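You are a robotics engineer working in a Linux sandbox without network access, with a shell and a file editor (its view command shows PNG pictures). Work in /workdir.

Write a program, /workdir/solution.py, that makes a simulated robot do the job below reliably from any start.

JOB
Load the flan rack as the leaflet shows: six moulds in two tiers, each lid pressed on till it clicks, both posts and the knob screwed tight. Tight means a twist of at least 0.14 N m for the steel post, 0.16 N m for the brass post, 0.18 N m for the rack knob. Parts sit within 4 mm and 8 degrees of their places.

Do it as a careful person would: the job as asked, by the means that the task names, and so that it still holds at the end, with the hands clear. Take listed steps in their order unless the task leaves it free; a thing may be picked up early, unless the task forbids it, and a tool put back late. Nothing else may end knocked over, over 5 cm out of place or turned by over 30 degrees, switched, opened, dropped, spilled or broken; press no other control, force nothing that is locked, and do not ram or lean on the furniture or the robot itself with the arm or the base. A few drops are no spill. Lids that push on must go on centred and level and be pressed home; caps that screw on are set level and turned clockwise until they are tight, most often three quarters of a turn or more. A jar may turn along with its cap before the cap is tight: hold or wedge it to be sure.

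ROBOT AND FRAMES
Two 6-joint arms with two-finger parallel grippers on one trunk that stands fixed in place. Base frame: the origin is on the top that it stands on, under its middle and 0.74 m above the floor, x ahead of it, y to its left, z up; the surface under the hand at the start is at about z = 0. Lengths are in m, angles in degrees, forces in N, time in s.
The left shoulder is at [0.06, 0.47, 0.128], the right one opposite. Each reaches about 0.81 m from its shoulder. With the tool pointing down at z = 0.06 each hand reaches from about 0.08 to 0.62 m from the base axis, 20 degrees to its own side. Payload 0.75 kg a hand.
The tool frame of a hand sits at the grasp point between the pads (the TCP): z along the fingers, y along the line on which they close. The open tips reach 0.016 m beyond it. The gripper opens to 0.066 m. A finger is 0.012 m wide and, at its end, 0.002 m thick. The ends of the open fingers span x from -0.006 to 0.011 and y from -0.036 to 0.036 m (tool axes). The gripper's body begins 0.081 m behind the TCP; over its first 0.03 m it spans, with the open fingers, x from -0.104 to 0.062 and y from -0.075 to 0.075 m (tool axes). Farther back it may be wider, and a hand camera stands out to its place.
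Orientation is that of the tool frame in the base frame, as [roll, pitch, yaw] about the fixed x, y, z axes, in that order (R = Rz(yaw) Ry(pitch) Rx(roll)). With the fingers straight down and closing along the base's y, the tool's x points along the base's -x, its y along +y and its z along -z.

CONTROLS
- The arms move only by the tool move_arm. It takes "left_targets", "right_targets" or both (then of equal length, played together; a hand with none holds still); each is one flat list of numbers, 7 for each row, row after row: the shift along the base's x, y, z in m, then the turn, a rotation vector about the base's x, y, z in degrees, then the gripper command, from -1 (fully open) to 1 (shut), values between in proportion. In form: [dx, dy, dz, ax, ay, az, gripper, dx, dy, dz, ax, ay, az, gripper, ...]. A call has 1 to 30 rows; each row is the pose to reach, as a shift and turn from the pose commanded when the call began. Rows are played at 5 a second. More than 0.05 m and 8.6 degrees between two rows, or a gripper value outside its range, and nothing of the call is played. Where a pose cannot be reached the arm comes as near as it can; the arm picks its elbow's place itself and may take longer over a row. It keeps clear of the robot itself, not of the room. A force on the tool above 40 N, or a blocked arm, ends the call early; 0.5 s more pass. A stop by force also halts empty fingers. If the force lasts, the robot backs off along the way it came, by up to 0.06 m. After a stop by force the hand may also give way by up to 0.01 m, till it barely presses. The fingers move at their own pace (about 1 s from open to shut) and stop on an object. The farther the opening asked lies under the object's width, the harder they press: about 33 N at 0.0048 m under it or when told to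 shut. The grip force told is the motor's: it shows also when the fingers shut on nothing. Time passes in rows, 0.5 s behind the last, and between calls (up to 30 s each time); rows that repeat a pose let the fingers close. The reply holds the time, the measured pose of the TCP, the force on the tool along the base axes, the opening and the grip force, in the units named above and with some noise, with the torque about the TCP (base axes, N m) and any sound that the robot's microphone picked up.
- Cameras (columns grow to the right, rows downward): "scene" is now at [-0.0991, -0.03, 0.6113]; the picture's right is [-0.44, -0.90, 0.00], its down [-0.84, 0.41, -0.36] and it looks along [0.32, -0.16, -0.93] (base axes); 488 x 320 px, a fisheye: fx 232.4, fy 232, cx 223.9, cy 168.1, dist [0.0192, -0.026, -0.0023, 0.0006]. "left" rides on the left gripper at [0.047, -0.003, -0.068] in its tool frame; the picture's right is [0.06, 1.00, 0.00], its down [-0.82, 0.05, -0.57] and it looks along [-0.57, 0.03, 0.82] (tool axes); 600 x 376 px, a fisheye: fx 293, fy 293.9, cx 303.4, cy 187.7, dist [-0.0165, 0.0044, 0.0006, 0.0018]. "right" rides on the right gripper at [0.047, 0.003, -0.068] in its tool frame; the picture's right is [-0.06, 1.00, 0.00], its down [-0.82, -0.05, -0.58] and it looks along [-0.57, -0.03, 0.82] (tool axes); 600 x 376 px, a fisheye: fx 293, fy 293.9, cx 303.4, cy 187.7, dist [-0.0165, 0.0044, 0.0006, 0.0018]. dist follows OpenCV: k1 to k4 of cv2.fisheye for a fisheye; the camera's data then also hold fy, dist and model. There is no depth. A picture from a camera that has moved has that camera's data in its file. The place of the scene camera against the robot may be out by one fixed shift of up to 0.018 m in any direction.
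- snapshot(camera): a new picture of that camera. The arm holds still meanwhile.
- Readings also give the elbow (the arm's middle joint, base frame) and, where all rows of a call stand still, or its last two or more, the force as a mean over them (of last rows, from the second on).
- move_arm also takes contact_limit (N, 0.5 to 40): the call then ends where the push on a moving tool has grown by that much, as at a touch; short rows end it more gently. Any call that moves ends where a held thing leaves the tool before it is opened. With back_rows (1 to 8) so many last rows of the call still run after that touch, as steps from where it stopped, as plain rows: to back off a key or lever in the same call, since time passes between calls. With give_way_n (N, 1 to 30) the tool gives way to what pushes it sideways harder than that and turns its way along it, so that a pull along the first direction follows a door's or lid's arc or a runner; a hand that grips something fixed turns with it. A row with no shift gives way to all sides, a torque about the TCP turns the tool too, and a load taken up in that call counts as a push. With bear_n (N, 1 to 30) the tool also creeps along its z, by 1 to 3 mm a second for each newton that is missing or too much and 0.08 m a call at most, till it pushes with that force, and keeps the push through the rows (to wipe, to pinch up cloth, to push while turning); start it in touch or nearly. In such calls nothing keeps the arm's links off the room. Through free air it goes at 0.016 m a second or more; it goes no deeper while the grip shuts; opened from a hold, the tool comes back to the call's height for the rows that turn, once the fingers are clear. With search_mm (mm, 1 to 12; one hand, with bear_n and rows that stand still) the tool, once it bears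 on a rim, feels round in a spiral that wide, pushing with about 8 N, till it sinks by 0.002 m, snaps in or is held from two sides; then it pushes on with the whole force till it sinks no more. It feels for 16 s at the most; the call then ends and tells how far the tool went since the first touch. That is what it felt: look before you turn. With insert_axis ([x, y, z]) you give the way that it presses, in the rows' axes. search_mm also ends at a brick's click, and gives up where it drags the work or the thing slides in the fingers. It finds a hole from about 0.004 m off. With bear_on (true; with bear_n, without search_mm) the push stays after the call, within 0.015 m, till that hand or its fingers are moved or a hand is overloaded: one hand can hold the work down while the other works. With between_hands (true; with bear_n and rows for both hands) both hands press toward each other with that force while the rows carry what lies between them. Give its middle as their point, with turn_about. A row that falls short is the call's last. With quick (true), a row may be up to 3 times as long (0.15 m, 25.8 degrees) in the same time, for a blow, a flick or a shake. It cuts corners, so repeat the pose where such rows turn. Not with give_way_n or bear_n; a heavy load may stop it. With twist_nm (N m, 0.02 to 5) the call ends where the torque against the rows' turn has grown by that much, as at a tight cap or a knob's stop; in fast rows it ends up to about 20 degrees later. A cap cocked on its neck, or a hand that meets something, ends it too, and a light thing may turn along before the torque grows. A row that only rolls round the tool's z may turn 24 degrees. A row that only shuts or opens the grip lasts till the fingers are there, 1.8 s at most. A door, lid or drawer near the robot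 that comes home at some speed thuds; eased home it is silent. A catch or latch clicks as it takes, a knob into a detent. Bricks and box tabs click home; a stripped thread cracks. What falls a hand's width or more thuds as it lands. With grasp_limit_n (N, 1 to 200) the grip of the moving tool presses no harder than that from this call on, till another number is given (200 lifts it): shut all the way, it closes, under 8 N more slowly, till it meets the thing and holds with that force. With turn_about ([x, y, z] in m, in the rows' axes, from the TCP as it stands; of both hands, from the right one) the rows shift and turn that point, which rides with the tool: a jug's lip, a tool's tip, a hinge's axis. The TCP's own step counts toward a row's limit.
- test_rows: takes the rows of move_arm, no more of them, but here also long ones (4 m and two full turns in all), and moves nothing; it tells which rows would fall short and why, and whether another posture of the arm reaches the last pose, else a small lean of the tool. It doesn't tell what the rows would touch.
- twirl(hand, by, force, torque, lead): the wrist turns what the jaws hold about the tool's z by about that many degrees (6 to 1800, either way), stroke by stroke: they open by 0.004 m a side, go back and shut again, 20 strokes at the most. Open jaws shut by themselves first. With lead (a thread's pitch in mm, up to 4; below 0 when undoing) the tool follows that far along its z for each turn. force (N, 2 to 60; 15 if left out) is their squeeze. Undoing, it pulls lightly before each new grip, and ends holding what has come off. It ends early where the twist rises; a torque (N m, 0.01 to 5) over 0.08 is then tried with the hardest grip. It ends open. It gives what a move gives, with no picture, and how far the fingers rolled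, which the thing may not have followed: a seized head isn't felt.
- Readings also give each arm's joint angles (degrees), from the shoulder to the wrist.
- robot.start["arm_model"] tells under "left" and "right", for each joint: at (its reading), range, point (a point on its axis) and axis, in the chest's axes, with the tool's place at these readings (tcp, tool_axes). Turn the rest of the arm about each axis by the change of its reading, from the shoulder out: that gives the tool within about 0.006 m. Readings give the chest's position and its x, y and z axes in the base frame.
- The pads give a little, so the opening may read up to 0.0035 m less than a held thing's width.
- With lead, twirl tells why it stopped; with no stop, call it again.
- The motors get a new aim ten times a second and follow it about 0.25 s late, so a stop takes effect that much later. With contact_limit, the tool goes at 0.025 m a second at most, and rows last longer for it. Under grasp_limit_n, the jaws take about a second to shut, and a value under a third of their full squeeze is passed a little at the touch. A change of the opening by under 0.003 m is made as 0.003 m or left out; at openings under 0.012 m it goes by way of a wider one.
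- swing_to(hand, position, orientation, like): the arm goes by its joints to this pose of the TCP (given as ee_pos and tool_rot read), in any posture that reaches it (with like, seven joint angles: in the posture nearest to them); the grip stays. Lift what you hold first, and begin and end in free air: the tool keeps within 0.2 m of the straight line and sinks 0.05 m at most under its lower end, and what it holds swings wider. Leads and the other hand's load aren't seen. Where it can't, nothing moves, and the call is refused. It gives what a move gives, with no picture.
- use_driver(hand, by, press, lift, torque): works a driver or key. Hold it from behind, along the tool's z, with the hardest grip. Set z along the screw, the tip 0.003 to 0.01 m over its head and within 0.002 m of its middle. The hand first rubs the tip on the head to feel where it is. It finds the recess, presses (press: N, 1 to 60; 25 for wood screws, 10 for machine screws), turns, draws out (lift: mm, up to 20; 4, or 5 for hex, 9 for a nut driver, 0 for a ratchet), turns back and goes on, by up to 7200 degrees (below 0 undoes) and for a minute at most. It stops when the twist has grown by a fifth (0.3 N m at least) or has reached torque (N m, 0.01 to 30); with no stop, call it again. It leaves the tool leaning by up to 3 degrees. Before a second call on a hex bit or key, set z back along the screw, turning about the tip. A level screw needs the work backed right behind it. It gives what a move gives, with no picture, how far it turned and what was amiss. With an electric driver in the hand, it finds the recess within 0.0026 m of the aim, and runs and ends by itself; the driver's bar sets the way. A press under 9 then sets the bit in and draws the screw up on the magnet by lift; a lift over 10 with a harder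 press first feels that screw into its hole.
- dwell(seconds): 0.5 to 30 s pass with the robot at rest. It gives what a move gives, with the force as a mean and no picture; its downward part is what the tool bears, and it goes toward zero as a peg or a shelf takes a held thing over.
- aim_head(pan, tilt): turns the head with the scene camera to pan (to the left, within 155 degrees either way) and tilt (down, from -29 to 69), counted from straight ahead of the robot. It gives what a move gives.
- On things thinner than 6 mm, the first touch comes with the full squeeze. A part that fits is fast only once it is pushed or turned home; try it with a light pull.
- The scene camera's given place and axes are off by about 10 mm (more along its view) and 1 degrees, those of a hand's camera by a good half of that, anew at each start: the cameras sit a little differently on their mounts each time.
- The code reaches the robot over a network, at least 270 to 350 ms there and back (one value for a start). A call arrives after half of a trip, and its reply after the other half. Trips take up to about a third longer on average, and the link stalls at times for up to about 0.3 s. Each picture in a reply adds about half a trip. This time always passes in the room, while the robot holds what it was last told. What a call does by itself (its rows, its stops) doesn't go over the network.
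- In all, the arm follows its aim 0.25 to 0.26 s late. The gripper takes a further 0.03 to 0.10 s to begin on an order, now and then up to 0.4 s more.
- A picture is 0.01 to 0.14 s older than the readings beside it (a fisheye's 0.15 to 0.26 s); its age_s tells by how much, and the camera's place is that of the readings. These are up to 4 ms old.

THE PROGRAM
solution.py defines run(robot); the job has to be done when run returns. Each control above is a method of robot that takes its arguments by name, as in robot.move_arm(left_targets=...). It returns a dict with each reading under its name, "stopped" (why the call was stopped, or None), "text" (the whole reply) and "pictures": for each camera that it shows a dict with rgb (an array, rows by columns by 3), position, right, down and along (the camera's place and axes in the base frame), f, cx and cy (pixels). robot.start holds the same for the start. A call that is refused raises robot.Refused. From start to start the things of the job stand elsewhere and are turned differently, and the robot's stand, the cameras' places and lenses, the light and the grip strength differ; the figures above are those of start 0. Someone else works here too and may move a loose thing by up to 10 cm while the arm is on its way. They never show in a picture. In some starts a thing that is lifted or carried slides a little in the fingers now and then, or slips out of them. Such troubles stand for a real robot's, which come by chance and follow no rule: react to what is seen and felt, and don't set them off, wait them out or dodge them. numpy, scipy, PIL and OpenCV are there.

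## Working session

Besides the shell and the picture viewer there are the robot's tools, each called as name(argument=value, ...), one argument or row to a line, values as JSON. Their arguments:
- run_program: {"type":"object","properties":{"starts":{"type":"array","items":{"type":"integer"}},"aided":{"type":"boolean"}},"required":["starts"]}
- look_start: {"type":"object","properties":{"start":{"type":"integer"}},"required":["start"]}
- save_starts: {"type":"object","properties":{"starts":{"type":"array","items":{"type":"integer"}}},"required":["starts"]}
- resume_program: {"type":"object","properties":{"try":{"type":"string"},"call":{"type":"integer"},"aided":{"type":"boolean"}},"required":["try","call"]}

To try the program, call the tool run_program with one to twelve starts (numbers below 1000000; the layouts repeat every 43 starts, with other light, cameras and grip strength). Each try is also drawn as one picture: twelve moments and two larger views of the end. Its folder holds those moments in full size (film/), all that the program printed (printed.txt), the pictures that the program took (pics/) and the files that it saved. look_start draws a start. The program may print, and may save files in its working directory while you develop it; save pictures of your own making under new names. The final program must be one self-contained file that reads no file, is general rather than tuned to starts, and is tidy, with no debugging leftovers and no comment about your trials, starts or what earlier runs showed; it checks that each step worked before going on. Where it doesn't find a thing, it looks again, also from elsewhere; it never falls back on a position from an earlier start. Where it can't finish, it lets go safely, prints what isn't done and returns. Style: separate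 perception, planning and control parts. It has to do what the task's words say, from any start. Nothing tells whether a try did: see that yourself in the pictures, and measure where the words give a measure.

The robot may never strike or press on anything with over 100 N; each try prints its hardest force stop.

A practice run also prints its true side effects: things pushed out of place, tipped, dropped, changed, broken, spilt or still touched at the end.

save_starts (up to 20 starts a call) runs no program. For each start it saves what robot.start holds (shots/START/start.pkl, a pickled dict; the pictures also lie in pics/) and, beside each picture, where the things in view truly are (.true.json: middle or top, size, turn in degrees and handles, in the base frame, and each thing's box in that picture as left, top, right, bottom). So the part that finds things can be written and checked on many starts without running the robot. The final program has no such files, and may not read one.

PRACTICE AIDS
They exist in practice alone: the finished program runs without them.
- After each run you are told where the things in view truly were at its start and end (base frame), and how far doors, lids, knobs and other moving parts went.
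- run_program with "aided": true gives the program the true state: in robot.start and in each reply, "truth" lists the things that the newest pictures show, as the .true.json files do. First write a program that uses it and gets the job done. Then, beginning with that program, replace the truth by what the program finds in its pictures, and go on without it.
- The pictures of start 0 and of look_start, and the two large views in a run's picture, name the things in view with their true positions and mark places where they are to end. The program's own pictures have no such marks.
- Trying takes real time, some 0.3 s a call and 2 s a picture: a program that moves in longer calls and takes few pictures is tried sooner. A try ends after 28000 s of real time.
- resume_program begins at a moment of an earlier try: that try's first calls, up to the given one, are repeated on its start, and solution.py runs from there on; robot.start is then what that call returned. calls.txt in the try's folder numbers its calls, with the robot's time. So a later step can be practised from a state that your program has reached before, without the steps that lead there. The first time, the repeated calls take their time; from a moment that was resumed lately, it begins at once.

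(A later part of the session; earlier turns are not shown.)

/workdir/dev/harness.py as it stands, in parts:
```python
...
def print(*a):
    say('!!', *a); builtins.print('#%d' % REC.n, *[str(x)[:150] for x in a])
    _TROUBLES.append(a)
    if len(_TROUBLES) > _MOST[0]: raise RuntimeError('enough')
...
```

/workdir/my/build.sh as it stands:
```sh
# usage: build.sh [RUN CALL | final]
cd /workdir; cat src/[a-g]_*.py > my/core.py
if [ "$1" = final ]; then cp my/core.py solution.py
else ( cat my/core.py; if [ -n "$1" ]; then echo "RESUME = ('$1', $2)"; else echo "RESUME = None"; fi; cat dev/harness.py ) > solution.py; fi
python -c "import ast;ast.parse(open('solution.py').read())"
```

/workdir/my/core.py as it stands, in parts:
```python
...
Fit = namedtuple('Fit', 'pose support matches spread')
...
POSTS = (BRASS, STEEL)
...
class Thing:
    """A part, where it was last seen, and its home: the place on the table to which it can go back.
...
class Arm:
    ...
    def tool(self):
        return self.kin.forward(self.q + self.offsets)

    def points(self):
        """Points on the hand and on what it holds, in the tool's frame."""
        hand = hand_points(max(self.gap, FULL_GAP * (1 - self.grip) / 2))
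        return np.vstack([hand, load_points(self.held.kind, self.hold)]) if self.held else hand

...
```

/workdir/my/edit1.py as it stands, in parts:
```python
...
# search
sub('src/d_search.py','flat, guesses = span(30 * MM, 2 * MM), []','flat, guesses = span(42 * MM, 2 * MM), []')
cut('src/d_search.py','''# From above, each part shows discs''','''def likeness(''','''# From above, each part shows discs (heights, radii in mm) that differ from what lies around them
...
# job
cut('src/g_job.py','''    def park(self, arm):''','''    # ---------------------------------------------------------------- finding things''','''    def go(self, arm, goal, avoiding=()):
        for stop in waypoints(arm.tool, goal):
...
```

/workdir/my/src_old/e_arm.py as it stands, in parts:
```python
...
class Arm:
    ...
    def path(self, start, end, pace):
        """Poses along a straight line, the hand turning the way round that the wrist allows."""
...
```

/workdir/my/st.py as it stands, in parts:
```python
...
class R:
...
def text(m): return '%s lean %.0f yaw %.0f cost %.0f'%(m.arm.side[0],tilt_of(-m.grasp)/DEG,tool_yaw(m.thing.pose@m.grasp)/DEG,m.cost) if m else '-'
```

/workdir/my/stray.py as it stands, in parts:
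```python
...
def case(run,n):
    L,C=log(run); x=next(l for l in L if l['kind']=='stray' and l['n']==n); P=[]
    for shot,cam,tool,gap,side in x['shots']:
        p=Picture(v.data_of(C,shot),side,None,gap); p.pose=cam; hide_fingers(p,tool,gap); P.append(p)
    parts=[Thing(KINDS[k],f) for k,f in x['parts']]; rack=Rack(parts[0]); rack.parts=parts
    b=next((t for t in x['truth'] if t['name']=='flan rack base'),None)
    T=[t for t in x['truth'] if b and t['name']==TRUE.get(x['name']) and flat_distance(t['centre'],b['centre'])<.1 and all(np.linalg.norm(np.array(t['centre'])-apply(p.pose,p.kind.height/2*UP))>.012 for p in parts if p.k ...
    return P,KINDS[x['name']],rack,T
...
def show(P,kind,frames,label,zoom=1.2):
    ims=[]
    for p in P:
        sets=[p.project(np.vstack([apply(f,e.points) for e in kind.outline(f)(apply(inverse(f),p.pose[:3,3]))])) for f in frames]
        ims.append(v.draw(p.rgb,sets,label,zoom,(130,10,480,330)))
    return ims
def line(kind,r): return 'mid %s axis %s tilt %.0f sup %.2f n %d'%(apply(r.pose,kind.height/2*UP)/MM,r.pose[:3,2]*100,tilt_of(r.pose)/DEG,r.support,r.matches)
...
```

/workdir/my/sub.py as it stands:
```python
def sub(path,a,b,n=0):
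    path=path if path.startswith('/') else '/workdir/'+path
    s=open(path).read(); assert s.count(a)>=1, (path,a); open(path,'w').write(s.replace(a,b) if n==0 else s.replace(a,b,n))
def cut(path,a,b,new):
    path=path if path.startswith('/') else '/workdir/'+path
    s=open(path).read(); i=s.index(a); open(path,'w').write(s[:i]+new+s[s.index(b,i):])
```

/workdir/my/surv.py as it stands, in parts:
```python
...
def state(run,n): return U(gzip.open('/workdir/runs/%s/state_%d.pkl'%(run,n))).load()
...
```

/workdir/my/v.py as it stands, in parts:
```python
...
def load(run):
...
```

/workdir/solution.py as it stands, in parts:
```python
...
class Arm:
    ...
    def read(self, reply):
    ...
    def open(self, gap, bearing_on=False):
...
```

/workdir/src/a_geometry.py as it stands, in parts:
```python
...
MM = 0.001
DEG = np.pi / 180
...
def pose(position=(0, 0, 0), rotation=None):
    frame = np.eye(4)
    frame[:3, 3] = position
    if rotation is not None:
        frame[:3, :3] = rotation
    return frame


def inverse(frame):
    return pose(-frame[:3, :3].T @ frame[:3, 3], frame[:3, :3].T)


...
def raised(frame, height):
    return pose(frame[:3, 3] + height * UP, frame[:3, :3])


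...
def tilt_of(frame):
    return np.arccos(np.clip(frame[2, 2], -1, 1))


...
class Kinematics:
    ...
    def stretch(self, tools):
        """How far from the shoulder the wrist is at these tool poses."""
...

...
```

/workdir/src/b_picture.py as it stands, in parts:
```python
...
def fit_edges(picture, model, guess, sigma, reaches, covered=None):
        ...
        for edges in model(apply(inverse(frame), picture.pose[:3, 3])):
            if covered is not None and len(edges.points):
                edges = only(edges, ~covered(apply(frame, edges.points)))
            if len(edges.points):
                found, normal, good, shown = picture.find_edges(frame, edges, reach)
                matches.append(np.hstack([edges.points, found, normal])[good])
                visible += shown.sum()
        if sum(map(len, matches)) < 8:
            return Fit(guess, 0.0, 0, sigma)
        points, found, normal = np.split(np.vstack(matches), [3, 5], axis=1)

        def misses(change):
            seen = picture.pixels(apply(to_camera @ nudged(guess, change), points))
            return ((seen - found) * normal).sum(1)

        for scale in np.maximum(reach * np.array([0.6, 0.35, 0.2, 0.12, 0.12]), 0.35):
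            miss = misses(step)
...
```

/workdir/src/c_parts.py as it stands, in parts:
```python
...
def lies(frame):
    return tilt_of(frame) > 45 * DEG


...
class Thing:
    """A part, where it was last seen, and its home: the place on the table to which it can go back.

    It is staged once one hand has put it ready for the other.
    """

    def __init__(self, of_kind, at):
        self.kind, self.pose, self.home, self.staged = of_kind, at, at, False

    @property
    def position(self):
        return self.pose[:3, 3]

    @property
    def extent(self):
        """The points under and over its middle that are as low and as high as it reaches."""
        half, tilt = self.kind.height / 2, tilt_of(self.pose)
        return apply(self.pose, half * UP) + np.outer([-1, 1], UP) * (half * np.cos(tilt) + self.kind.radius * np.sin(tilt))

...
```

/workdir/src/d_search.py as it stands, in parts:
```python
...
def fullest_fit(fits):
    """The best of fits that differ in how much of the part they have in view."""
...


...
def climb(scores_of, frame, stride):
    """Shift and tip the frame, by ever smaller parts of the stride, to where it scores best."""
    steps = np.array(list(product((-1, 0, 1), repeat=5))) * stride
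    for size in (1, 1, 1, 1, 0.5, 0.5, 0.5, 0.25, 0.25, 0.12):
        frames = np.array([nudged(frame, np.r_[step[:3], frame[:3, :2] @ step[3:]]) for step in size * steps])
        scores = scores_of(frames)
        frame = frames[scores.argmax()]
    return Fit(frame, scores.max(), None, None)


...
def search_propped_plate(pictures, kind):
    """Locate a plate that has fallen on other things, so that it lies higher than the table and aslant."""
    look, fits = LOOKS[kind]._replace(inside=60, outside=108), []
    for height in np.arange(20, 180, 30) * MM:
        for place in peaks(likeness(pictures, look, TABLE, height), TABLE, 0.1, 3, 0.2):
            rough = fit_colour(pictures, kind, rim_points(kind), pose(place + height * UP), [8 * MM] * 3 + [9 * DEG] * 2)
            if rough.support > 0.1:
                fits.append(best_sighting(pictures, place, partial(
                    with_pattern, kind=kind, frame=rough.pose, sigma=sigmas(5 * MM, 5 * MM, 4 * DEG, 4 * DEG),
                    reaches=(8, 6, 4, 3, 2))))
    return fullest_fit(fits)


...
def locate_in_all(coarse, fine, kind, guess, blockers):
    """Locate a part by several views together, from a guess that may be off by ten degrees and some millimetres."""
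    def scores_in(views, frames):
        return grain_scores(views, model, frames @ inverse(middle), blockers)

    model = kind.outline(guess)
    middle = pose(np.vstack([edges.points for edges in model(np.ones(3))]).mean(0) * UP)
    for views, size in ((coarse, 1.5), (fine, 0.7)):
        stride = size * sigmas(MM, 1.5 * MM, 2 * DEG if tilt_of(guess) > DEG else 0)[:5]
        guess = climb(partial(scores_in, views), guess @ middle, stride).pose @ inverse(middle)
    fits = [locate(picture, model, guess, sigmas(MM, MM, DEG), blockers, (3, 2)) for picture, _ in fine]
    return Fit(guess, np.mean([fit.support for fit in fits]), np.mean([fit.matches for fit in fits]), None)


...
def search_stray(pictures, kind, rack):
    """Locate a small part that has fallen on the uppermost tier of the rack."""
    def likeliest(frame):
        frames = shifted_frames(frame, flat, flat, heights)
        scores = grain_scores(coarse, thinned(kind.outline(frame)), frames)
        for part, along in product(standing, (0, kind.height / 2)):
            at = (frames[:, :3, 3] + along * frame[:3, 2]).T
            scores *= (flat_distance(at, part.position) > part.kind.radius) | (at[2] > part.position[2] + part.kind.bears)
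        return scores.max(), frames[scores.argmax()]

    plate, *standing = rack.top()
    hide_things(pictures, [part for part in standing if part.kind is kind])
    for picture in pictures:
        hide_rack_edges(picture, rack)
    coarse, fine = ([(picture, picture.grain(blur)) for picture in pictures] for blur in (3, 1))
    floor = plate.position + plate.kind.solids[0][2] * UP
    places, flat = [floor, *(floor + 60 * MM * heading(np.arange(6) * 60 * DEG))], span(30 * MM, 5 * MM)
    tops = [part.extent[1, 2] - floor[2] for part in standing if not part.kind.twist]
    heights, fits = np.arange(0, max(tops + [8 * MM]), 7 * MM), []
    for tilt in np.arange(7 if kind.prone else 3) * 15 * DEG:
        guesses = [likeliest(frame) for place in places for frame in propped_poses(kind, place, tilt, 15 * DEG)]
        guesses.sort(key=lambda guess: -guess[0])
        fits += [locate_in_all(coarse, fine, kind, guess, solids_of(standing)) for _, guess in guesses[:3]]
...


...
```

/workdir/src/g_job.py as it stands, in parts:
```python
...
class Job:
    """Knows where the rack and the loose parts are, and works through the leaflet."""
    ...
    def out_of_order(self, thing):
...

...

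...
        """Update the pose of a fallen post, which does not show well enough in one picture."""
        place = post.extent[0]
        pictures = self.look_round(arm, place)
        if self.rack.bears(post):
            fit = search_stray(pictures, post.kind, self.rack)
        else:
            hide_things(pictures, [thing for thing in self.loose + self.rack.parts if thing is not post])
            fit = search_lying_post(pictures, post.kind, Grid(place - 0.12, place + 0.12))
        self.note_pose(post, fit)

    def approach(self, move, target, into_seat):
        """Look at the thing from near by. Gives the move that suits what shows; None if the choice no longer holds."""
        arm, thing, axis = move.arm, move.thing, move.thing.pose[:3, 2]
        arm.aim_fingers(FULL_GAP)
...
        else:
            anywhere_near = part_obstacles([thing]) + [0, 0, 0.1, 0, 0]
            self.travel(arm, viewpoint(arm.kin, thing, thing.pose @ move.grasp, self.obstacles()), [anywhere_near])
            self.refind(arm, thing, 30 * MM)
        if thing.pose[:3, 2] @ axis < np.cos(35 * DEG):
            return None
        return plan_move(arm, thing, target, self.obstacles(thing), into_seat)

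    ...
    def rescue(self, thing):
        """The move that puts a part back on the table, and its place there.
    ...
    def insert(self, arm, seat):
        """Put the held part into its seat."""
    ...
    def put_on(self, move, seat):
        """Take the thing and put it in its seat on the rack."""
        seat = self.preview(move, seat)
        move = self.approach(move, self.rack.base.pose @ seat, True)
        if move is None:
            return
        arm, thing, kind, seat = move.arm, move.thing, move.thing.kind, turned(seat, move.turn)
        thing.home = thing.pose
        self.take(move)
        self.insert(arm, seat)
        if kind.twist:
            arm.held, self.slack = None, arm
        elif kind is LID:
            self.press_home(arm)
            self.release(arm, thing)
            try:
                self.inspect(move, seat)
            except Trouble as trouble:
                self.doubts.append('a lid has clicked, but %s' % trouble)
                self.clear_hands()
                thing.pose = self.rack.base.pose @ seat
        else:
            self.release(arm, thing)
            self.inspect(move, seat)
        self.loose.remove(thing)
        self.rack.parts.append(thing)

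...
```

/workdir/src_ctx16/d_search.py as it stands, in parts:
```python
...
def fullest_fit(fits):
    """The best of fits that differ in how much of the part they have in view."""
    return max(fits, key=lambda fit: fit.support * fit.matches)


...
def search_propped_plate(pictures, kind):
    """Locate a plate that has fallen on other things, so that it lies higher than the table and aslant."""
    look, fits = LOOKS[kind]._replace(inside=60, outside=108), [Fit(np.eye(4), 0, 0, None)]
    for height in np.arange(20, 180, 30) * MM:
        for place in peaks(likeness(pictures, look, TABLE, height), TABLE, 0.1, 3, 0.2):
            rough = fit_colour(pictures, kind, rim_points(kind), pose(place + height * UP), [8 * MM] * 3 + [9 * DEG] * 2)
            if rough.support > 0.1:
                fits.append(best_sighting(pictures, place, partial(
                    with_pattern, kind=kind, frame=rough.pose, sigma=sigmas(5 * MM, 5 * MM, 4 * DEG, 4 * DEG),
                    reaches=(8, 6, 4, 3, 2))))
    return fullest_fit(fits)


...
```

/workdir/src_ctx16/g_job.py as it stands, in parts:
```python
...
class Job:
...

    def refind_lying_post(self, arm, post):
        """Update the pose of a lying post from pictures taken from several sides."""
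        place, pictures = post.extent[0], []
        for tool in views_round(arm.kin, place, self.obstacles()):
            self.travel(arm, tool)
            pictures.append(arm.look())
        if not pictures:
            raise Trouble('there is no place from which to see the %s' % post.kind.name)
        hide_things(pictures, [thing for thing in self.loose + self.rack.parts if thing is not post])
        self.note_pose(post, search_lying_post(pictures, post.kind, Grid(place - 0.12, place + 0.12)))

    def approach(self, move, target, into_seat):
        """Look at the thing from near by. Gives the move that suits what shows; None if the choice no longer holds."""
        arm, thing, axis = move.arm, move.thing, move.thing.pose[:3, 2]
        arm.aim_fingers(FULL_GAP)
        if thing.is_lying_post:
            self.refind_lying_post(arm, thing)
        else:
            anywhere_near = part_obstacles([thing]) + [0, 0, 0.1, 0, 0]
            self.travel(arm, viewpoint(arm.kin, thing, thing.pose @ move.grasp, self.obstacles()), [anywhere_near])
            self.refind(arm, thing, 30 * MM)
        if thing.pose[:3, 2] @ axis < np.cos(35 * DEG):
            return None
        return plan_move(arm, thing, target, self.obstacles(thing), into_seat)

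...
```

```bash
cd /workdir && python - <<'EOF'
import sys; sys.path.insert(0,'my')
from sub import *
d='src/d_search.py'; g='src/g_job.py'
sub(d,'''for _, guess in guesses[:3]]
    return fullest_fit(fits)
''','''for _, guess in guesses[:3]]
    seated = [part.position for part in rack.parts if part.kind is kind]
    return fullest_fit(fit for fit in fits if all(np.linalg.norm(fit.pose[:3, 3] - at) > 12 * MM for at in seated))
''')
sub(d,"return max(fits, key=lambda fit: fit.support * fit.matches)","return max(fits, key=lambda fit: fit.support * fit.matches, default=Fit(np.eye(4), 0, 0, None))")
sub(d,"outside=108), [Fit(np.eye(4), 0, 0, None)]","outside=108), []")
sub(g,'''    def refind_lying_post(self, arm, post):
        """Update the pose of a lying post, which''','''    def refind_fallen_post(self, arm, post):
        """Update the pose of a fallen post, which''')
sub(g,'''        if thing.is_lying_post:
            self.refind_lying_post(arm, thing)''','''        if thing.kind in POSTS and self.out_of_order(thing):
            self.refind_fallen_post(arm, thing)''')
EOF
grep -n "is_lying_post\|spread" src/*.py dev/harness.py; sh my/build.sh; cat > my/s5.py <<'EOF'
from stray import *
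for run,n,s in (('041_start27',992,992),('041_start26',908,908),('041_start27',314,314),('041_start26',809,809)):
    P,kind,rack,T=case(run,n); r=search_stray(P,kind,rack); print(run,n,line(kind,r))
    if r.support<.55: continue
    job=state(run,s); t=Thing(kind,r.pose); job.loose.append(t)
    try: m,spot=job.rescue(t); print('  ',text(m),spot[:3,3]/MM,tilt_of(spot)/DEG,flush=True)
    except Trouble as e: print('  ',e)
EOF
cd my; python s5.py; cd ..; cat src/a_geometry.py
```

```text
src/b_picture.py:7:Fit = namedtuple('Fit', 'pose support matches spread')
src/b_picture.py:164:    spread = np.sqrt(np.diag(np.linalg.inv(information + np.diag(sigma ** -2.0))))
src/b_picture.py:165:    return Fit(nudged(guess, step), close / max(visible, 1), close, spread)
src/c_parts.py:28:    spread = np.arccos(min(bottom[0] / np.hypot(eye[0], eye[1]), 1.0))
src/c_parts.py:29:    sides = heading(np.arctan2(eye[1], eye[0]) + np.array([spread, -spread]))
src/c_parts.py:206:    def is_lying_post(self):
src/g_job.py:316:        if not thing.is_lying_post:
041_start27 992 mid [270.2 -42.2  59.8] axis [ -0.   -1.2 100. ] tilt 1 sup 0.78 n 48
   l lean 4 yaw -119 cost 23 [ 112.  176.    0.] 0.0
041_start26 908 mid [327.  -57.5  59.7] axis [   0.    0.  100.] tilt 0 sup 0.70 n 51
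   r lean 0 yaw -90 cost 24 [  54. -180.    0.] 0.0
041_start27 314 mid [340.7 -30.3  40.9] axis [ 87.8 -32.   35.6] tilt 69 sup 0.76 n 55
   r lean 52 yaw -19 cost 35 [  92. -172.    0.] 0.0
041_start26 809 mid [ 372.5 -143.7   35.1] axis [  7.2 -18.8  97.9] tilt 12 sup 0.40 n 25
"""Load the flan rack: two tiers of three lidded moulds, two posts, shelf, cover and knob.

The file has five parts: geometry, perception, planning, control and the job itself.
Poses are 4 x 4 matrices in the robot's base frame; lengths are in m, angles in rad.
"""
from collections import namedtuple
from functools import partial
from itertools import product

import cv2
import numpy as np
from scipy.ndimage import gaussian_filter1d, maximum_filter1d
from scipy.optimize import least_squares
from scipy.spatial.transform import Rotation

# ======================================================================================
# Geometry
# ======================================================================================
MM = 0.001
DEG = np.pi / 180
UP = np.array([0.0, 0.0, 1.0])


class Trouble(Exception):
    """A step did not work."""


def rot(vector):
    return cv2.Rodrigues(np.array(vector, float))[0]


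def rotvec(matrix):
    return Rotation.from_matrix(matrix).as_rotvec()


def pose(position=(0, 0, 0), rotation=None):
    frame = np.eye(4)
    frame[:3, 3] = position
    if rotation is not None:
        frame[:3, :3] = rotation
    return frame


def inverse(frame):
    return pose(-frame[:3, :3].T @ frame[:3, 3], frame[:3, :3].T)


def apply(frame, points):
    return np.asarray(points) @ frame[:3, :3].T + frame[:3, 3]


def nudged(frame, step):
    """The frame shifted by step[:3] and turned about its own origin by step[3:]."""
    return pose(frame[:3, 3] + step[:3], rot(step[3:]) @ frame[:3, :3])


def step_between(start, end):
    return np.r_[end[:3, 3] - start[:3, 3], rotvec(end[:3, :3] @ start[:3, :3].T)]


def raised(frame, height):
    return pose(frame[:3, 3] + height * UP, frame[:3, :3])


def upright(position, yaw=0.0):
    return pose(position, rot(yaw * UP))


def yaw_of(frame):
    return np.arctan2(frame[1, 0] - frame[0, 1], frame[0, 0] + frame[1, 1])


def tilt_of(frame):
    return np.arccos(np.clip(frame[2, 2], -1, 1))


def wrap(angle, period=2 * np.pi):
    return (angle + period / 2) % period - period / 2


def heading(angle):
    return np.stack([np.cos(angle), np.sin(angle), 0 * angle], -1)


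def flat_distance(a, b):
    return np.hypot(a[0] - b[0], a[1] - b[1])


def span(half, step):
    count = int(round(half / step))
    return np.arange(-count, count + 1) * step


def turned(frame, yaw):
    """The frame turned about its own z."""
    return frame @ upright((0, 0, 0), yaw)


def tool_rotation(yaw, lean=0.0):
    """Fingers down, the camera looking toward yaw, the tips leaning that way by lean."""
    return rot(yaw * UP) @ rot([0, -lean, 0]) @ np.diag([-1.0, 1.0, -1.0])


def tool_yaw(tool):
    return yaw_of(tool[:3, :3] @ tool_rotation(0))


class Kinematics:
    """The six moving joints of one arm, from the robot's own arm model.

    swing and spin tell which way the first joint turns about the vertical, and the last about the tool's z.
    """

    JOINTS = [0, 1, 3, 4, 5, 6]
    STRAIGHTEST = 14 * DEG

    def __init__(self, model, chest):
        def pick(key):
            return np.array(model[key], float)[self.JOINTS]
        self.home = pick('at') * DEG
        self.points = pick('point') + chest
        self.axes = pick('axis') / np.linalg.norm(pick('axis'), axis=1)[:, None]
        self.low, self.high = pick('range').T * DEG
        axes = Rotation.from_matrix(np.array(model['tool_axes']).T).as_matrix()
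        self.tool = pose(np.array(model['tcp']) + chest, axes)
        self.axes[5] = axes[:, 2] * np.sign(self.axes[5] @ axes[:, 2])
        self.points[5] = self.tool[:3, 3]
        self.shoulder = self.points[1]
        self.swing, self.spin = np.sign(self.axes[0, 2]), np.sign(self.axes[5] @ axes[:, 2])
        self.wrist = np.r_[apply(inverse(self.tool), self.points[4]), 1]
        self.longest = self.stretch(self.forward(np.r_[self.home[:2], self.STRAIGHTEST, self.home[3:]]))

    def chain(self, q):
        """The tool's pose and its Jacobian."""
        turn, shift, points, axes = np.eye(3), np.zeros(3), [], []
        for axis, point, angle in zip(self.axes, self.points, q - self.home):
            points.append(turn @ point + shift)
            axes.append(turn @ axis)
            turn = turn @ rot(axis * angle)
            shift = points[-1] - turn @ point
        tool = pose(shift, turn) @ self.tool
        return tool, np.vstack([np.cross(axes, tool[:3, 3] - points).T, np.array(axes).T])

    def forward(self, q):
        return self.chain(q)[0]

    def stretch(self, tools):
        """How far from the shoulder the wrist is at these tool poses."""
        return np.linalg.norm((tools @ self.wrist)[..., :3] - self.shoulder, axis=-1)

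    def drawn_in(self, tool, spare=0.0):
        """The pose, shifted level toward the shoulder if need be, so that the arm has this much reach to spare."""
        wrist = (tool @ self.wrist)[:3]
        reach = np.sqrt(max((self.longest - spare) ** 2 - (wrist[2] - self.shoulder[2]) ** 2, 0))
        return pose(min(reach - flat_distance(wrist, self.shoulder), 0) * heading(self.azimuth(wrist))) @ tool

    def bends(self, tools):
        """By how much the wrist is bent at these poses; negative where the forearm has to roll over for it."""
        upper, fore = (np.linalg.norm(np.cross(self.points[k] - self.points[2], self.axes[2])) for k in (1, 4))
        wrists, length = tools @ self.wrist, self.stretch(tools)
        slope = np.arcsin((wrists[:, 2] - self.shoulder[2]) / length) - np.arccos(
            np.minimum((fore ** 2 + length ** 2 - upper ** 2) / (2 * fore * length), 1))
        ahead, up = (tools[:, :3, 2] * heading(self.azimuth(wrists.T))).sum(1), tools[:, 2, 2]
        along, down = ahead * np.cos(slope) + up * np.sin(slope), ahead * np.sin(slope) - up * np.cos(slope)
        return np.arccos(np.clip(along, -1, 1)) * np.sign(down + 0.1)

    def azimuth(self, point):
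        return np.arctan2(point[1] - self.shoulder[1], point[0] - self.shoulder[0])

    def roll(self, tool):
        """How far the camera looks away from the direction in which the arm reaches."""
        return wrap(tool_yaw(tool) - self.azimuth(tool @ self.wrist))

    def solve(self, target, seed):
        """Joint angles near the seed that give this pose, or None."""
        q = np.array(seed, float)
        for _ in range(25):
            tool, jacobian = self.chain(q)
            error = step_between(tool, target)
            if np.abs(error).max() < 1e-6:
                return q
            change = np.linalg.solve(jacobian.T @ jacobian + 1e-7 * np.eye(6), jacobian.T @ error)
            q += change * min(1.0, 0.5 / np.abs(change).max())
        return None
```

```bash
cd /workdir && python - <<'EOF'
import sys; sys.path.insert(0,'my')
from sub import *
b='src/b_picture.py'; d='src/d_search.py'; g='src/g_job.py'; c='src/c_parts.py'
sub(b,"'pose support matches spread')","'pose support matches', defaults=[0.0, 0])")
sub(b,"return Fit(guess, 0.0, 0, sigma)","return Fit(guess)")
sub(b,"    spread = np.sqrt(np.diag(np.linalg.inv(information + np.diag(sigma ** -2.0))))\n","")
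sub(b,", close, spread)",", close)")
sub(b,'''# ======================================================================================
Edges =''','''# ======================================================================================
# Edges are points on a model's outline, with the channel of the picture in which they show.
# A Fit is a pose, the share of the model that bears it out, and the count of matched points.
Edges =''')
sub(d,"Fit(np.eye(4), 0, 0, None)","Fit(np.eye(4))")
sub(d,"scores.max(), None, None)","scores.max())")
sub(d,"for fit in fits]), None)","for fit in fits]))")
cut(c,'''    @property
    def is_lying_post''','''    @property
    def clear''','')
sub(g,"if not thing.is_lying_post:","if kind not in POSTS or not lies(thing.pose):")
sub(g,'''            except Trouble as trouble:
                print('Trouble: %s.' % trouble)
                in_order''','''            except (Trouble, ValueError) as trouble:
                print('Trouble: %s.' % trouble)
                in_order''')
EOF
grep -n "Fit(" src/*.py dev/*.py my/dry.py; sh my/build.sh; cat my/dry.py | head -60
```

```text
src/b_picture.py:151:            return Fit(guess)
src/b_picture.py:166:    return Fit(nudged(guess, step), close / max(visible, 1), close)
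src/d_search.py:58:    return max(fits, key=lambda fit: fit.support * fit.matches, default=Fit(np.eye(4)))
src/d_search.py:335:    return Fit(frame, scores.max())
src/d_search.py:472:    return Fit(guess, np.mean([fit.support for fit in fits]), np.mean([fit.matches for fit in fits]))
my/dry.py:8:core.sight=lambda p,k,g,*a,**kw: Fit(g,1,99,None)
my/dry.py:9:core.sight_held=lambda p,k,t,h: Fit(t@h,1,99,None)
my/dry.py:10:core.sight_rack=lambda p,r,*a,**kw: Fit(r.base.pose,1,99,None)
my/dry.py:11:core.likeliest_place=lambda *a: None; core.search_fallen=lambda *a: Fit(None,0,0,None)
my/dry.py:12:core.locate=lambda p,e,g,*a: Fit(g,1,99,None)
"""Dry run of planning and control against an ideal robot; perception returns its guess."""
import sys,time,pickle; sys.path.insert(0,'/workdir/my')
import core
from core import *
np.set_printoptions(precision=0,suppress=True,linewidth=200)
S=pickle.load(open('/workdir/my/stock.pkl','rb'))
KINDS={k.name:k for k in STOCK}
core.sight=lambda p,k,g,*a,**kw: Fit(g,1,99,None)
core.sight_held=lambda p,k,t,h: Fit(t@h,1,99,None)
core.sight_rack=lambda p,r,*a,**kw: Fit(r.base.pose,1,99,None)
core.likeliest_place=lambda *a: None; core.search_fallen=lambda *a: Fit(None,0,0,None)
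core.locate=lambda p,e,g,*a: Fit(g,1,99,None)
Arm.wind=lambda s,*a,**k: 1
Arm.grips=lambda s,k: s.grip>.99
Arm.look=lambda s: None
T=[0]
def send(s,steps,aim,**o):
    T[0]+=len(steps)*.2+.9
    last=np.zeros(6)
    for st in steps:
        d=step_between(nudged(np.eye(4),last),nudged(np.eye(4),st)); last=st
        if np.linalg.norm(d[:3])>.05 or (np.linalg.norm(d[3:])>8.6*DEG and np.linalg.norm(d[:3])>1e-9): print('ROW',d[:3]/MM,d[3:]/DEG)
    assert len(steps)<=30
    s.aim=aim; lag=s.lag(); s.q=s.q+np.sign(lag)*np.maximum(abs(lag)-s.FRICTION,0)
    s.gap=max(FULL_GAP*(1-s.grip)/2,W[0]); s.squeeze=30; s.twist=.5 if s.aim[5]*s.kin.spin>0 and len(s.idle_twists)%15==0 else 0
    pass
Arm.send=send
Arm.clicked=lambda s: True
Job.sink=lambda s,arm,kind,tool: arm.move(raised(tool,kind.rest),5*MM)
W=[0]
class R:
    class Refused(Exception): pass
def go(s,verbose):
    R.start=pickle.load(open('/workdir/shots/%d/start.pkl'%s,'rb')); job=Job(R); T[0]=0
    b,g,L=S[s]; job.rack=Rack(Thing(BASE,b)); job.ground=Ground.__new__(Ground); job.ground.__dict__=g
    job.loose=[Thing(KINDS[n],p.copy()) for n,p in L]; job.fixed=ground_obstacles(job.ground)
    for a in job.arms:
        a.aim_known=True; a.move(park_pose(a.kin))
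    ch=job.choose; log=[]
    def choose(k,t):
        m,sp=ch(k,t); W[0]=k.width
        log.append('%s%s%s%.0f/%.0f'%(k.name[:2],m.arm.side[0].upper(),'*' if sp is not None else '',tilt_of(-m.grasp)/DEG,m.cost)); return m,sp
    job.choose=choose; t0=time.process_time()
    try:
        while job.undone(): job.step()
    except Trouble as e:
        log.append('TROUBLE %s'%e)
        if verbose: raise
    print(s,'cpu %.0f t %.0f'%(time.process_time()-t0,T[0]),' '.join(log),flush=True)
if __name__=='__main__':
    for s in (map(int,sys.argv[1:]) if sys.argv[1:] else S): go(s,len(sys.argv)==2)
```

```bash
cd /workdir && sed -i 's/,99,None)/,99)/; s/Fit(None,0,0,None)/Fit(None)/' my/dry.py && python my/dry.py 0 4 | cut -c1-300; sh my/build.sh final; wc solution.py; awk 'length>125' solution.py | wc -l; python - <<'EOF'
import ast,re,builtins
src=open('/workdir/solution.py').read(); t=ast.parse(src)
defs=[n.name for n in ast.walk(t) if isinstance(n,(ast.FunctionDef,ast.ClassDef))]+[x.id for n in t.body if isinstance(n,ast.Assign) for tt in n.targets for x in ast.walk(tt) if isinstance(x,ast.Name)]
print('unused',[d for d in defs if len(re.findall(r'\b%s\b'%d,src))<2])
stored={x.id for x in ast.walk(t) if isinstance(x,ast.Name) and not isinstance(x.ctx,ast.Load)}|{a.arg for a in ast.walk(t) if isinstance(a,ast.arg)}|set(defs)|{(a.asname or a.name) for a in ast.walk(t) if isinstance(a,ast.alias)}|{h.name for h in ast.walk(t) if isinstance(h,ast.ExceptHandler)}
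print('undefined',{x.id for x in ast.walk(t) if isinstance(x,ast.Name)}-stored-set(dir(builtins)))
EOF
df -h /workdir | tail -1; du -sh runs
```

```text
0 cpu 21 t 839 moL*0/0 moR0/0 moL0/0 moL12/40 liR0/76 liR0/76 liR0/76 stL*0/0 stR0/38 shL12/48 brR0/0 moL*0/0 moR0/1 moL0/4 moL*0/0 moR0/0 liR0/76 liR0/79 liR0/87 coR0/5 knR0/0
4 cpu 20 t 889 moR4/12 moR8/34 moL*0/0 moR0/0 liR0/76 liR0/76 liR0/76 stL*0/0 stR0/41 shL24/89 brR0/0 moL*0/0 moR0/2 moL*0/1 moR0/2 moL*8/24 moR0/1 liR0/76 liR0/80 liR0/82 coR0/5 knR0/0
  2551  15445 125433 solution.py
0
unused []
undefined set()
/dev/vda        252G  4.0G   78G   5% /
2.4G	runs
```

run_program(
  starts=[31,32,33],
  aided=false,
)

```text
start 31: the program ran to its end; ended at 1839 s after 1110 calls; force stops 0; side effects: none; picture: runs/042_start31/film.png
truly, at the start (base frame, m): flan rack base middle [0.28, -0.071, 0.013], turned -85.0 degrees; flan mould middle [0.233, 0.34, 0.027], turned -90.0 degrees; flan mould middle [0.087, 0.255, 0.021], turned 65.0 degrees; flan mould middle [0.233, 0.203, 0.027], turned 95.0 degrees; flan mould middle [0.256, 0.084, 0.027], turned 86.0 degrees; flan mould middle [0.375, 0.129, 0.027], turned -24.0 degrees; flan mould middle [0.468, 0.1, 0.027], turned -90.0 degrees; rack shelf middle [0.406, 0.282, 0.013], turned -90.0 degrees; rack cover middle [0.406, -0.422, 0.013], turned -90.0 degrees; mould lid middle [0.233, -0.48, 0.017], turned -90.0 degrees; mould lid middle [0.233, -0.39, 0.017], turned -90.0 degrees; mould lid middle [0.02, -0.305, 0.011], turned -113.0 degrees; mould lid middle [0.298, -0.24, 0.017], turned -90.0 degrees; mould lid middle [0.384, -0.24, 0.017], turned -90.0 degrees; mould lid middle [0.468, -0.24, 0.017], turned -90.0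 degrees; steel post middle [0.312, 0.168, 0.052], turned -90.0 degrees
truly, at the end (base frame, m): flan rack base middle [0.28, -0.071, 0.013], turned -85.0 degrees; flan mould middle [0.304, -0.02, 0.106], turned -135.0 degrees; flan mould middle [0.303, -0.02, 0.035], turned 82.0 degrees; flan mould middle [0.224, -0.076, 0.035], turned 82.0 degrees; flan mould middle [0.312, -0.116, 0.035], turned 71.0 degrees; flan mould middle [0.312, -0.117, 0.106], turned -38.0 degrees; flan mould middle [0.225, -0.076, 0.106], turned -103.0 degrees; rack shelf middle [0.281, -0.071, 0.089], turned -85.0 degrees; rack cover middle [0.28, -0.071, 0.16], turned -54.0 degrees; mould lid middle [0.224, -0.076, 0.062], turned -14.0 degrees; mould lid middle [0.312, -0.116, 0.062], turned -54.0 degrees; mould lid middle [0.225, -0.076, 0.132], turned 163.0 degrees; mould lid middle [0.312, -0.117, 0.132], turned -45.0 degrees; mould lid middle [0.304, -0.02, 0.132], turned -27.0 degrees; steel post middle [0.28, -0.071, 0.06], turned 162.0 degrees; brass post middle [0.28, -0.071, 0.136], turned -74.0 degrees
The rack is loaded.

start 32: the program ran to its end; ended at 1590 s after 923 calls; force stops 0; side effects: none; picture: runs/042_start32/film.png
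truly, at the start (base frame, m): flan rack base middle [0.302, -0.078, 0.013], turned -88.0 degrees; flan mould middle [0.245, 0.354, 0.027], turned -78.0 degrees; flan mould middle [0.154, 0.177, 0.021], turned 13.0 degrees; flan mould middle [0.248, 0.226, 0.027], turned 1.0 degrees; flan mould middle [0.298, 0.1, 0.027], turned -90.0 degrees; flan mould middle [0.384, 0.1, 0.027], turned -90.0 degrees; flan mould middle [0.466, 0.087, 0.027], turned -93.0 degrees; rack shelf middle [0.406, 0.282, 0.013], turned -90.0 degrees; rack cover middle [0.406, -0.422, 0.013], turned -90.0 degrees; mould lid middle [0.236, -0.483, 0.017], turned -122.0 degrees; mould lid middle [0.233, -0.39, 0.017], turned -90.0 degrees; mould lid middle [0.123, -0.215, 0.011], turned -72.0 degrees; mould lid middle [0.298, -0.24, 0.017], turned -90.0 degrees; mould lid middle [0.384, -0.24, 0.017], turned -90.0 degrees; mould lid middle [0.468, -0.24, 0.017], turned -90.0 degrees; steel post middle [0.312, 0.168, 0.052], turned -90.0 degrees
truly, at the end (base frame, m): flan rack base middle [0.302, -0.079, 0.013], turned -89.0 degrees; flan mould middle [0.245, -0.08, 0.106], turned -137.0 degrees; flan mould middle [0.331, -0.125, 0.106], turned -100.0 degrees; flan mould middle [0.327, -0.028, 0.106], turned -133.0 degrees; rack shelf middle [0.301, -0.078, 0.089], turned -88.0 degrees; rack cover middle [0.406, -0.422, 0.013], turned -90.0 degrees; mould lid middle [0.327, -0.028, 0.132], turned -41.0 degrees; mould lid middle [0.331, -0.125, 0.132], turned -9.0 degrees; mould lid middle [0.245, -0.08, 0.062], turned -56.0 degrees; mould lid middle [0.468, -0.24, 0.017], turned -90.0 degrees; brass post middle [0.302, -0.079, 0.136], turned -62.0 degrees; rack knob middle [0.418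, -0.3, 0.021], turned -90.0 degrees; flan rack leaflet middle [0.614, -0.099, 0.133], turned -91.0 degrees; mould tray middle [0.348, 0.22, 0.006], turned -90.0 degrees; yellow t-shirt middle [0.391, 0.518, 0.037], its own corners (two of the hem, then the upper outer ends) [[0.388, 0.522, 0.029], [0.397, 0.513, 0.006], [0.413, 0.587, 0.006], [0.402, 0.438, 0.026]], the middle of its top edge [0.453, 0.522, 0.01], 21% lying open; white wash basket middle [0.398, 0.525, 0.04], turned 0.0 degrees
Trouble: there is no way past the things on the table.
Trouble: there is no way past the things on the table.
Trouble: there is no way past the things on the table.
Trouble: there is no way past the things on the table.
Trouble: there is no way past the things on the table.
Trouble: there is no way past the things on the table.
Trouble: there is no way past the things on the table.
Trouble: there is no way past the things on the table.
Trouble: there is no way past the things on the table.
Trouble: there is no way past the things on the table.
Trouble: there is no way past the things on the table.
Trouble: there is no way past the things on the table.
Trouble: there is no way past the things on the table.
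Trouble: there is no way past the things on the table.
Trouble: there is no way past the things on the table.
Trouble: there is no way past the things on the table.
Trouble: there is no way past the things on the table.
Trouble: there is no way past the things on the table.
Trouble: there is no way past the things on the table.
Trouble: there is no way past the things on the table.
Trouble: there is no way past the things on the table.
Not sure: a lid has clicked, but there is no way past the things on the table.
Not done: put on a lid, put on a cover, put on a knob.

start 33: the program ran to its end; ended at 1820 s after 1098 calls; force stops 0; side effects: none; picture: runs/042_start33/film.png
truly, at the start (base frame, m): flan rack base middle [0.293, -0.065, 0.013], turned -8.0 degrees; flan mould middle [0.233, 0.34, 0.027], turned -90.0 degrees; flan mould middle [0.155, 0.149, 0.021], turned -90.0 degrees; flan mould middle [0.14, 0.265, 0.021], turned -86.0 degrees; flan mould middle [0.252, 0.132, 0.027], turned 169.0 degrees; flan mould middle [0.384, 0.1, 0.027], turned -90.0 degrees; flan mould middle [0.468, 0.1, 0.027], turned -90.0 degrees; rack shelf middle [0.406, 0.282, 0.013], turned -90.0 degrees; rack cover middle [0.406, -0.422, 0.013], turned -90.0 degrees; mould lid middle [0.233, -0.48, 0.017], turned -90.0 degrees; mould lid middle [0.268, -0.386, 0.017], turned 96.0 degrees; mould lid middle [0.11, -0.228, 0.011], turned 134.0 degrees; mould lid middle [0.298, -0.24, 0.017], turned -90.0 degrees; mould lid middle [0.384, -0.24, 0.017], turned -90.0 degrees; mould lid middle [0.468, -0.24, 0.017], turned -90.0 degrees; steel post middle [0.312, 0.168, 0.052], turned -90.0 degrees
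truly, at the end (base frame, m): flan rack base middle [0.293, -0.065, 0.013], turned -8.0 degrees; flan mould middle [0.285, -0.121, 0.106], turned -160.0 degrees; flan mould middle [0.249, -0.031, 0.035], turned -88.0 degrees; flan mould middle [0.285, -0.121, 0.035], turned -115.0 degrees; flan mould middle [0.344, -0.044, 0.106], turned 132.0 degrees; flan mould middle [0.345, -0.044, 0.035], turned -97.0 degrees; flan mould middle [0.249, -0.031, 0.106], turned -158.0 degrees; rack shelf middle [0.293, -0.065, 0.089], turned -128.0 degrees; rack cover middle [0.294, -0.064, 0.16], turned -38.0 degrees; mould lid middle [0.285, -0.121, 0.132], turned -10.0 degrees; mould lid middle [0.285, -0.121, 0.062], turned 127.0 degrees; mould lid middle [0.344, -0.044, 0.132], turned -78.0 degrees; mould lid middle [0.249, -0.031, 0.062], turned -59.0 degrees; mould lid middle [0.249, -0.031, 0.132], turned 0.0 degrees; brass post middle [0.293, -0.065, 0.136], turned -70.0 degrees; rack knob middle [0.293, -0.065, 0.181], turned -73.0 degrees
The rack is loaded.
```

```bash
cd /workdir; tail -22 runs/042_start32/calls.txt | cut -c1-260; ls runs/042_start32/pics | tail -6; for f in $(ls runs/042_start32/pics/*.json | tail -3); do echo $f; python -c "
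import json;d=json.load(open('$f'));print({k:d[k] for k in d if k in('position','right','down','along')})"; done
```

```text
902 1549.2 s move_arm
903 1550.5 s move_arm
904 1551.5 s move_arm
905 1553.8 s move_arm
906 1556.0 s move_arm
907 1561.7 s move_arm
908 1562.0 s snapshot
909 1564.8 s move_arm
910 1566.0 s move_arm
911 1567.3 s move_arm
912 1568.5 s move_arm
913 1569.7 s move_arm
914 1571.0 s move_arm
915 1572.2 s move_arm
916 1574.7 s move_arm
917 1575.7 s move_arm
918 1577.8 s move_arm
919 1581.4 s move_arm
920 1585.0 s move_arm
921 1586.1 s move_arm
922 1588.1 s move_arm
923 1590.0 s move_arm
953_right.json
953_right.png
955_right.json
955_right.png
967_right.json
967_right.png
runs/042_start32/pics/953_right.json
{'position': [0.1969, -0.4477, 0.1452], 'right': [0.689, 0.7243, -0.0261], 'down': [0.6153, -0.5655, 0.5492], 'along': [0.3831, -0.3944, -0.8353]}
runs/042_start32/pics/955_right.json
{'position': [0.2041, -0.4512, 0.1177], 'right': [0.6979, 0.7159, -0.0218], 'down': [0.6049, -0.5728, 0.5532], 'along': [0.3835, -0.3991, -0.8328]}
runs/042_start32/pics/967_right.json
{'position': [0.3007, -0.0636, 0.2344], 'right': [-0.7363, 0.6766, -0.0094], 'down': [0.5596, 0.6167, 0.5538], 'along': [0.3805, 0.4025, -0.8326]}
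```

View /workdir/runs/042_start32/film.png

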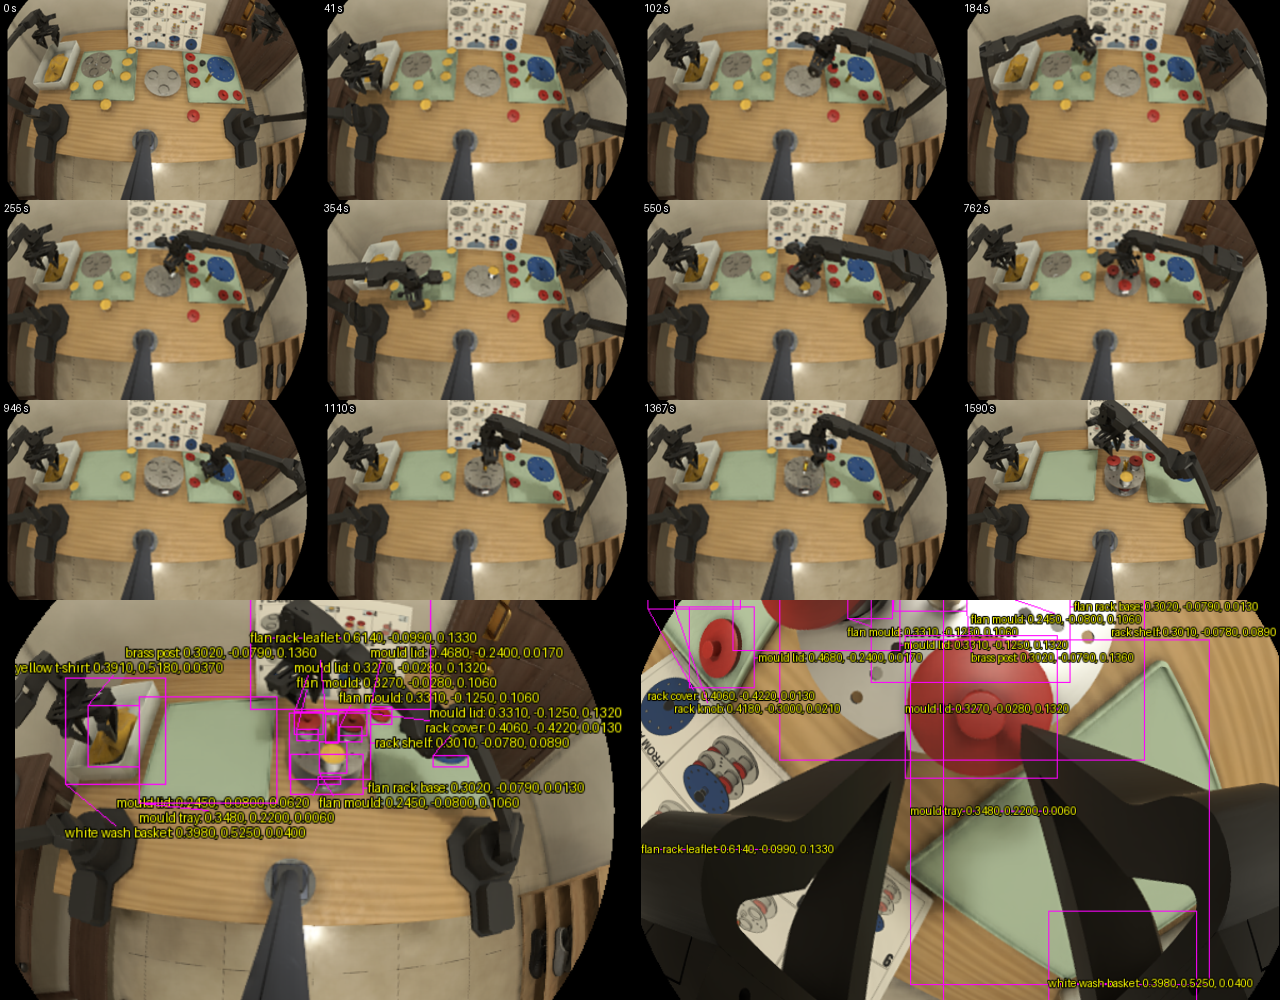

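```bash
cd /workdir && ls shots | tr '\n' ' '; ls runs/042_start32 runs/042_start32/film; cat > my/s6.py <<'EOF'
from st import *
import json,glob
R.start=pickle.load(open('/workdir/shots/0/start.pkl','rb')); job=Job(R); a=job.arms[1]
print('shoulder',a.kin.shoulder/MM,'longest',a.kin.longest/MM)
for f in ['/workdir/runs/042_start32/pics/967_right.json']+glob.glob('/workdir/runs/042_start32/film/*right*.json'):
    d=json.load(open(f)); cam=pose(d['position'],Rotation.from_matrix(np.array([d['right'],d['down'],d['along']]).T).as_matrix()); tool=cam@inverse(a.mount)
    print(f,tool[:3,3]/MM,'lean',tilt_of(-tool)/DEG,'spare',[(h,round((a.kin.longest-a.kin.stretch(raised(tool,h*MM)))/MM,1)) for h in (0,5,10,20,30)])
EOF
cd my; python s6.py; sed -n 312,325p ../src/g_job.py
```

```text
0 1 10 11 12 13 14 15 16 17 18 19 2 3 4 5 6 7 8 9 runs/042_start32:
calls.txt
film
film.png
pics
printed.txt
solution.py

runs/042_start32/film:
00_0s.png
01_41s.png
02_102s.png
03_184s.png
04_255s.png
05_354s.png
06_550s.png
07_762s.png
08_946s.png
09_1110s.png
10_1367s.png
11_1590s.png
shoulder [  59.9 -470.1  128. ] longest 605.7008239145777
/workdir/runs/042_start32/pics/967_right.json [331.6 -30.6 164.7] lean 1.5297228360996242 spare [(0, np.float64(32.7)), (5, np.float64(30.6)), (10, np.float64(28.5)), (20, np.float64(24.1)), (30, np.float64(19.7))]
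        """Pick up the thing that the hand has come near to."""
        arm, thing, kind = move.arm, move.thing, move.thing.kind
        arm.aim_fingers(kind.opening)
        self.travel(arm, raised(thing.pose @ move.grasp, thing.clear))
        if kind not in POSTS or not lies(thing.pose):
            self.refind(arm, thing, 0)
        self.grasp(arm, thing, move.grasp)
        arm.held = thing
        if lies(thing.pose):
            arm.lift(kind.tips + 22 * MM)
        else:
            height = (28 if self.rack.bears(thing) else 22) * MM + kind.radius * np.sin(tilt_of(thing.pose))
            arm.lift(height, thing.pose[:3, 2])
```

```bash
cd /workdir && cat > solution.py <<'EOF'
def run(robot):
    print(robot.start['text'])
    raise RuntimeError('probe only')
EOF
python -c "
import cv2,numpy as np
ims=[cv2.imread('runs/042_start32/film/%s.png'%n) for n in ('09_1110s','11_1590s')]
cv2.imwrite('my/a.png',cv2.resize(np.hstack(ims),None,fx=1.6,fy=1.6,interpolation=cv2.INTER_CUBIC))"
```

```text
(no output)
```

resume_program(
  try="042_start32",
  call=923,
  aided=true,
)

```text
start 32: the program crashed; ended at 1590 s after 0 calls; force stops 0; side effects: none; picture: runs/043_start32/film.png
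truly, at the start (base frame, m): flan rack base middle [0.302, -0.078, 0.013], turned -88.0 degrees; flan mould middle [0.245, 0.354, 0.027], turned -78.0 degrees; flan mould middle [0.154, 0.177, 0.021], turned 13.0 degrees; flan mould middle [0.248, 0.226, 0.027], turned 1.0 degrees; flan mould middle [0.298, 0.1, 0.027], turned -90.0 degrees; flan mould middle [0.384, 0.1, 0.027], turned -90.0 degrees; flan mould middle [0.466, 0.087, 0.027], turned -93.0 degrees; rack shelf middle [0.406, 0.282, 0.013], turned -90.0 degrees; rack cover middle [0.406, -0.422, 0.013], turned -90.0 degrees; mould lid middle [0.236, -0.483, 0.017], turned -122.0 degrees; mould lid middle [0.233, -0.39, 0.017], turned -90.0 degrees; mould lid middle [0.123, -0.215, 0.011], turned -72.0 degrees; mould lid middle [0.298, -0.24, 0.017], turned -90.0 degrees; mould lid middle [0.384, -0.24, 0.017], turned -90.0 degrees; mould lid middle [0.468, -0.24, 0.017], turned -90.0 degrees; steel post middle [0.312, 0.168, 0.052], turned -90.0 degrees
truly, at the end (base frame, m): flan rack base middle [0.302, -0.079, 0.013], turned -89.0 degrees; flan mould middle [0.245, -0.08, 0.106], turned -137.0 degrees; flan mould middle [0.245, -0.08, 0.035], turned -16.0 degrees; flan mould middle [0.331, -0.125, 0.106], turned -100.0 degrees; flan mould middle [0.331, -0.127, 0.035], turned -141.0 degrees; flan mould middle [0.327, -0.028, 0.106], turned -133.0 degrees; rack shelf middle [0.301, -0.078, 0.089], turned -88.0 degrees; rack cover middle [0.406, -0.422, 0.013], turned -90.0 degrees; mould lid middle [0.327, -0.028, 0.132], turned -41.0 degrees; mould lid middle [0.331, -0.125, 0.132], turned -9.0 degrees; mould lid middle [0.245, -0.08, 0.062], turned -56.0 degrees; mould lid middle [0.468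, -0.24, 0.017], turned -90.0 degrees; steel post middle [0.302, -0.079, 0.06], turned -80.0 degrees; brass post middle [0.302, -0.079, 0.136], turned -62.0 degrees; rack knob middle [0.418, -0.3, 0.021], turned -90.0 degrees; flan rack leaflet middle [0.614, -0.099, 0.133], turned -91.0 degrees
t: 1590.0
left_ee_pos: [0.2137, 0.3686, 0.2382]
left_tool_rot: [-178.2, -0.3, 178.5]
left_contact_force: [0.2, -0.8, -0.2]
left_wrist_torque: [0.02, 0.0, 0.04]
left_finger_gap: 0.0659
left_grip_force: 0.1
left_joint angles: [31.4, -33.7, 0.0, 118.5, 1.8, 94.6, 30.0]
left_elbow: [-0.0399, 0.531, 0.411]
right_ee_pos: [0.3384, -0.0311, 0.1772]
right_tool_rot: [-177.9, -9.5, -130.7]
right_contact_force: [-2.1, -4.2, 0.2]
right_wrist_torque: [0.09, -0.03, -0.05]
right_finger_gap: 0.0344
right_grip_force: 0.1
right_joint angles: [57.9, 53.8, 0.0, 13.2, -0.8, 122.7, 7.9]
right_elbow: [0.2078, -0.2349, 0.257]
right joints allow a turn about the tool's z of: [160.0, -180.0]
chest position: [-0.0001, 0.0, 0.128]
chest axes: [[1.0, 0.0, 0.0], [0.0, 1.0, 0.0], [0.0, 0.0, 1.0]]
head pan, tilt: [1.6, 66.5]
Traceback (most recent call last):
  File "solution.py", line 3, in run
    raise RuntimeError('probe only')
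RuntimeError: probe only
```

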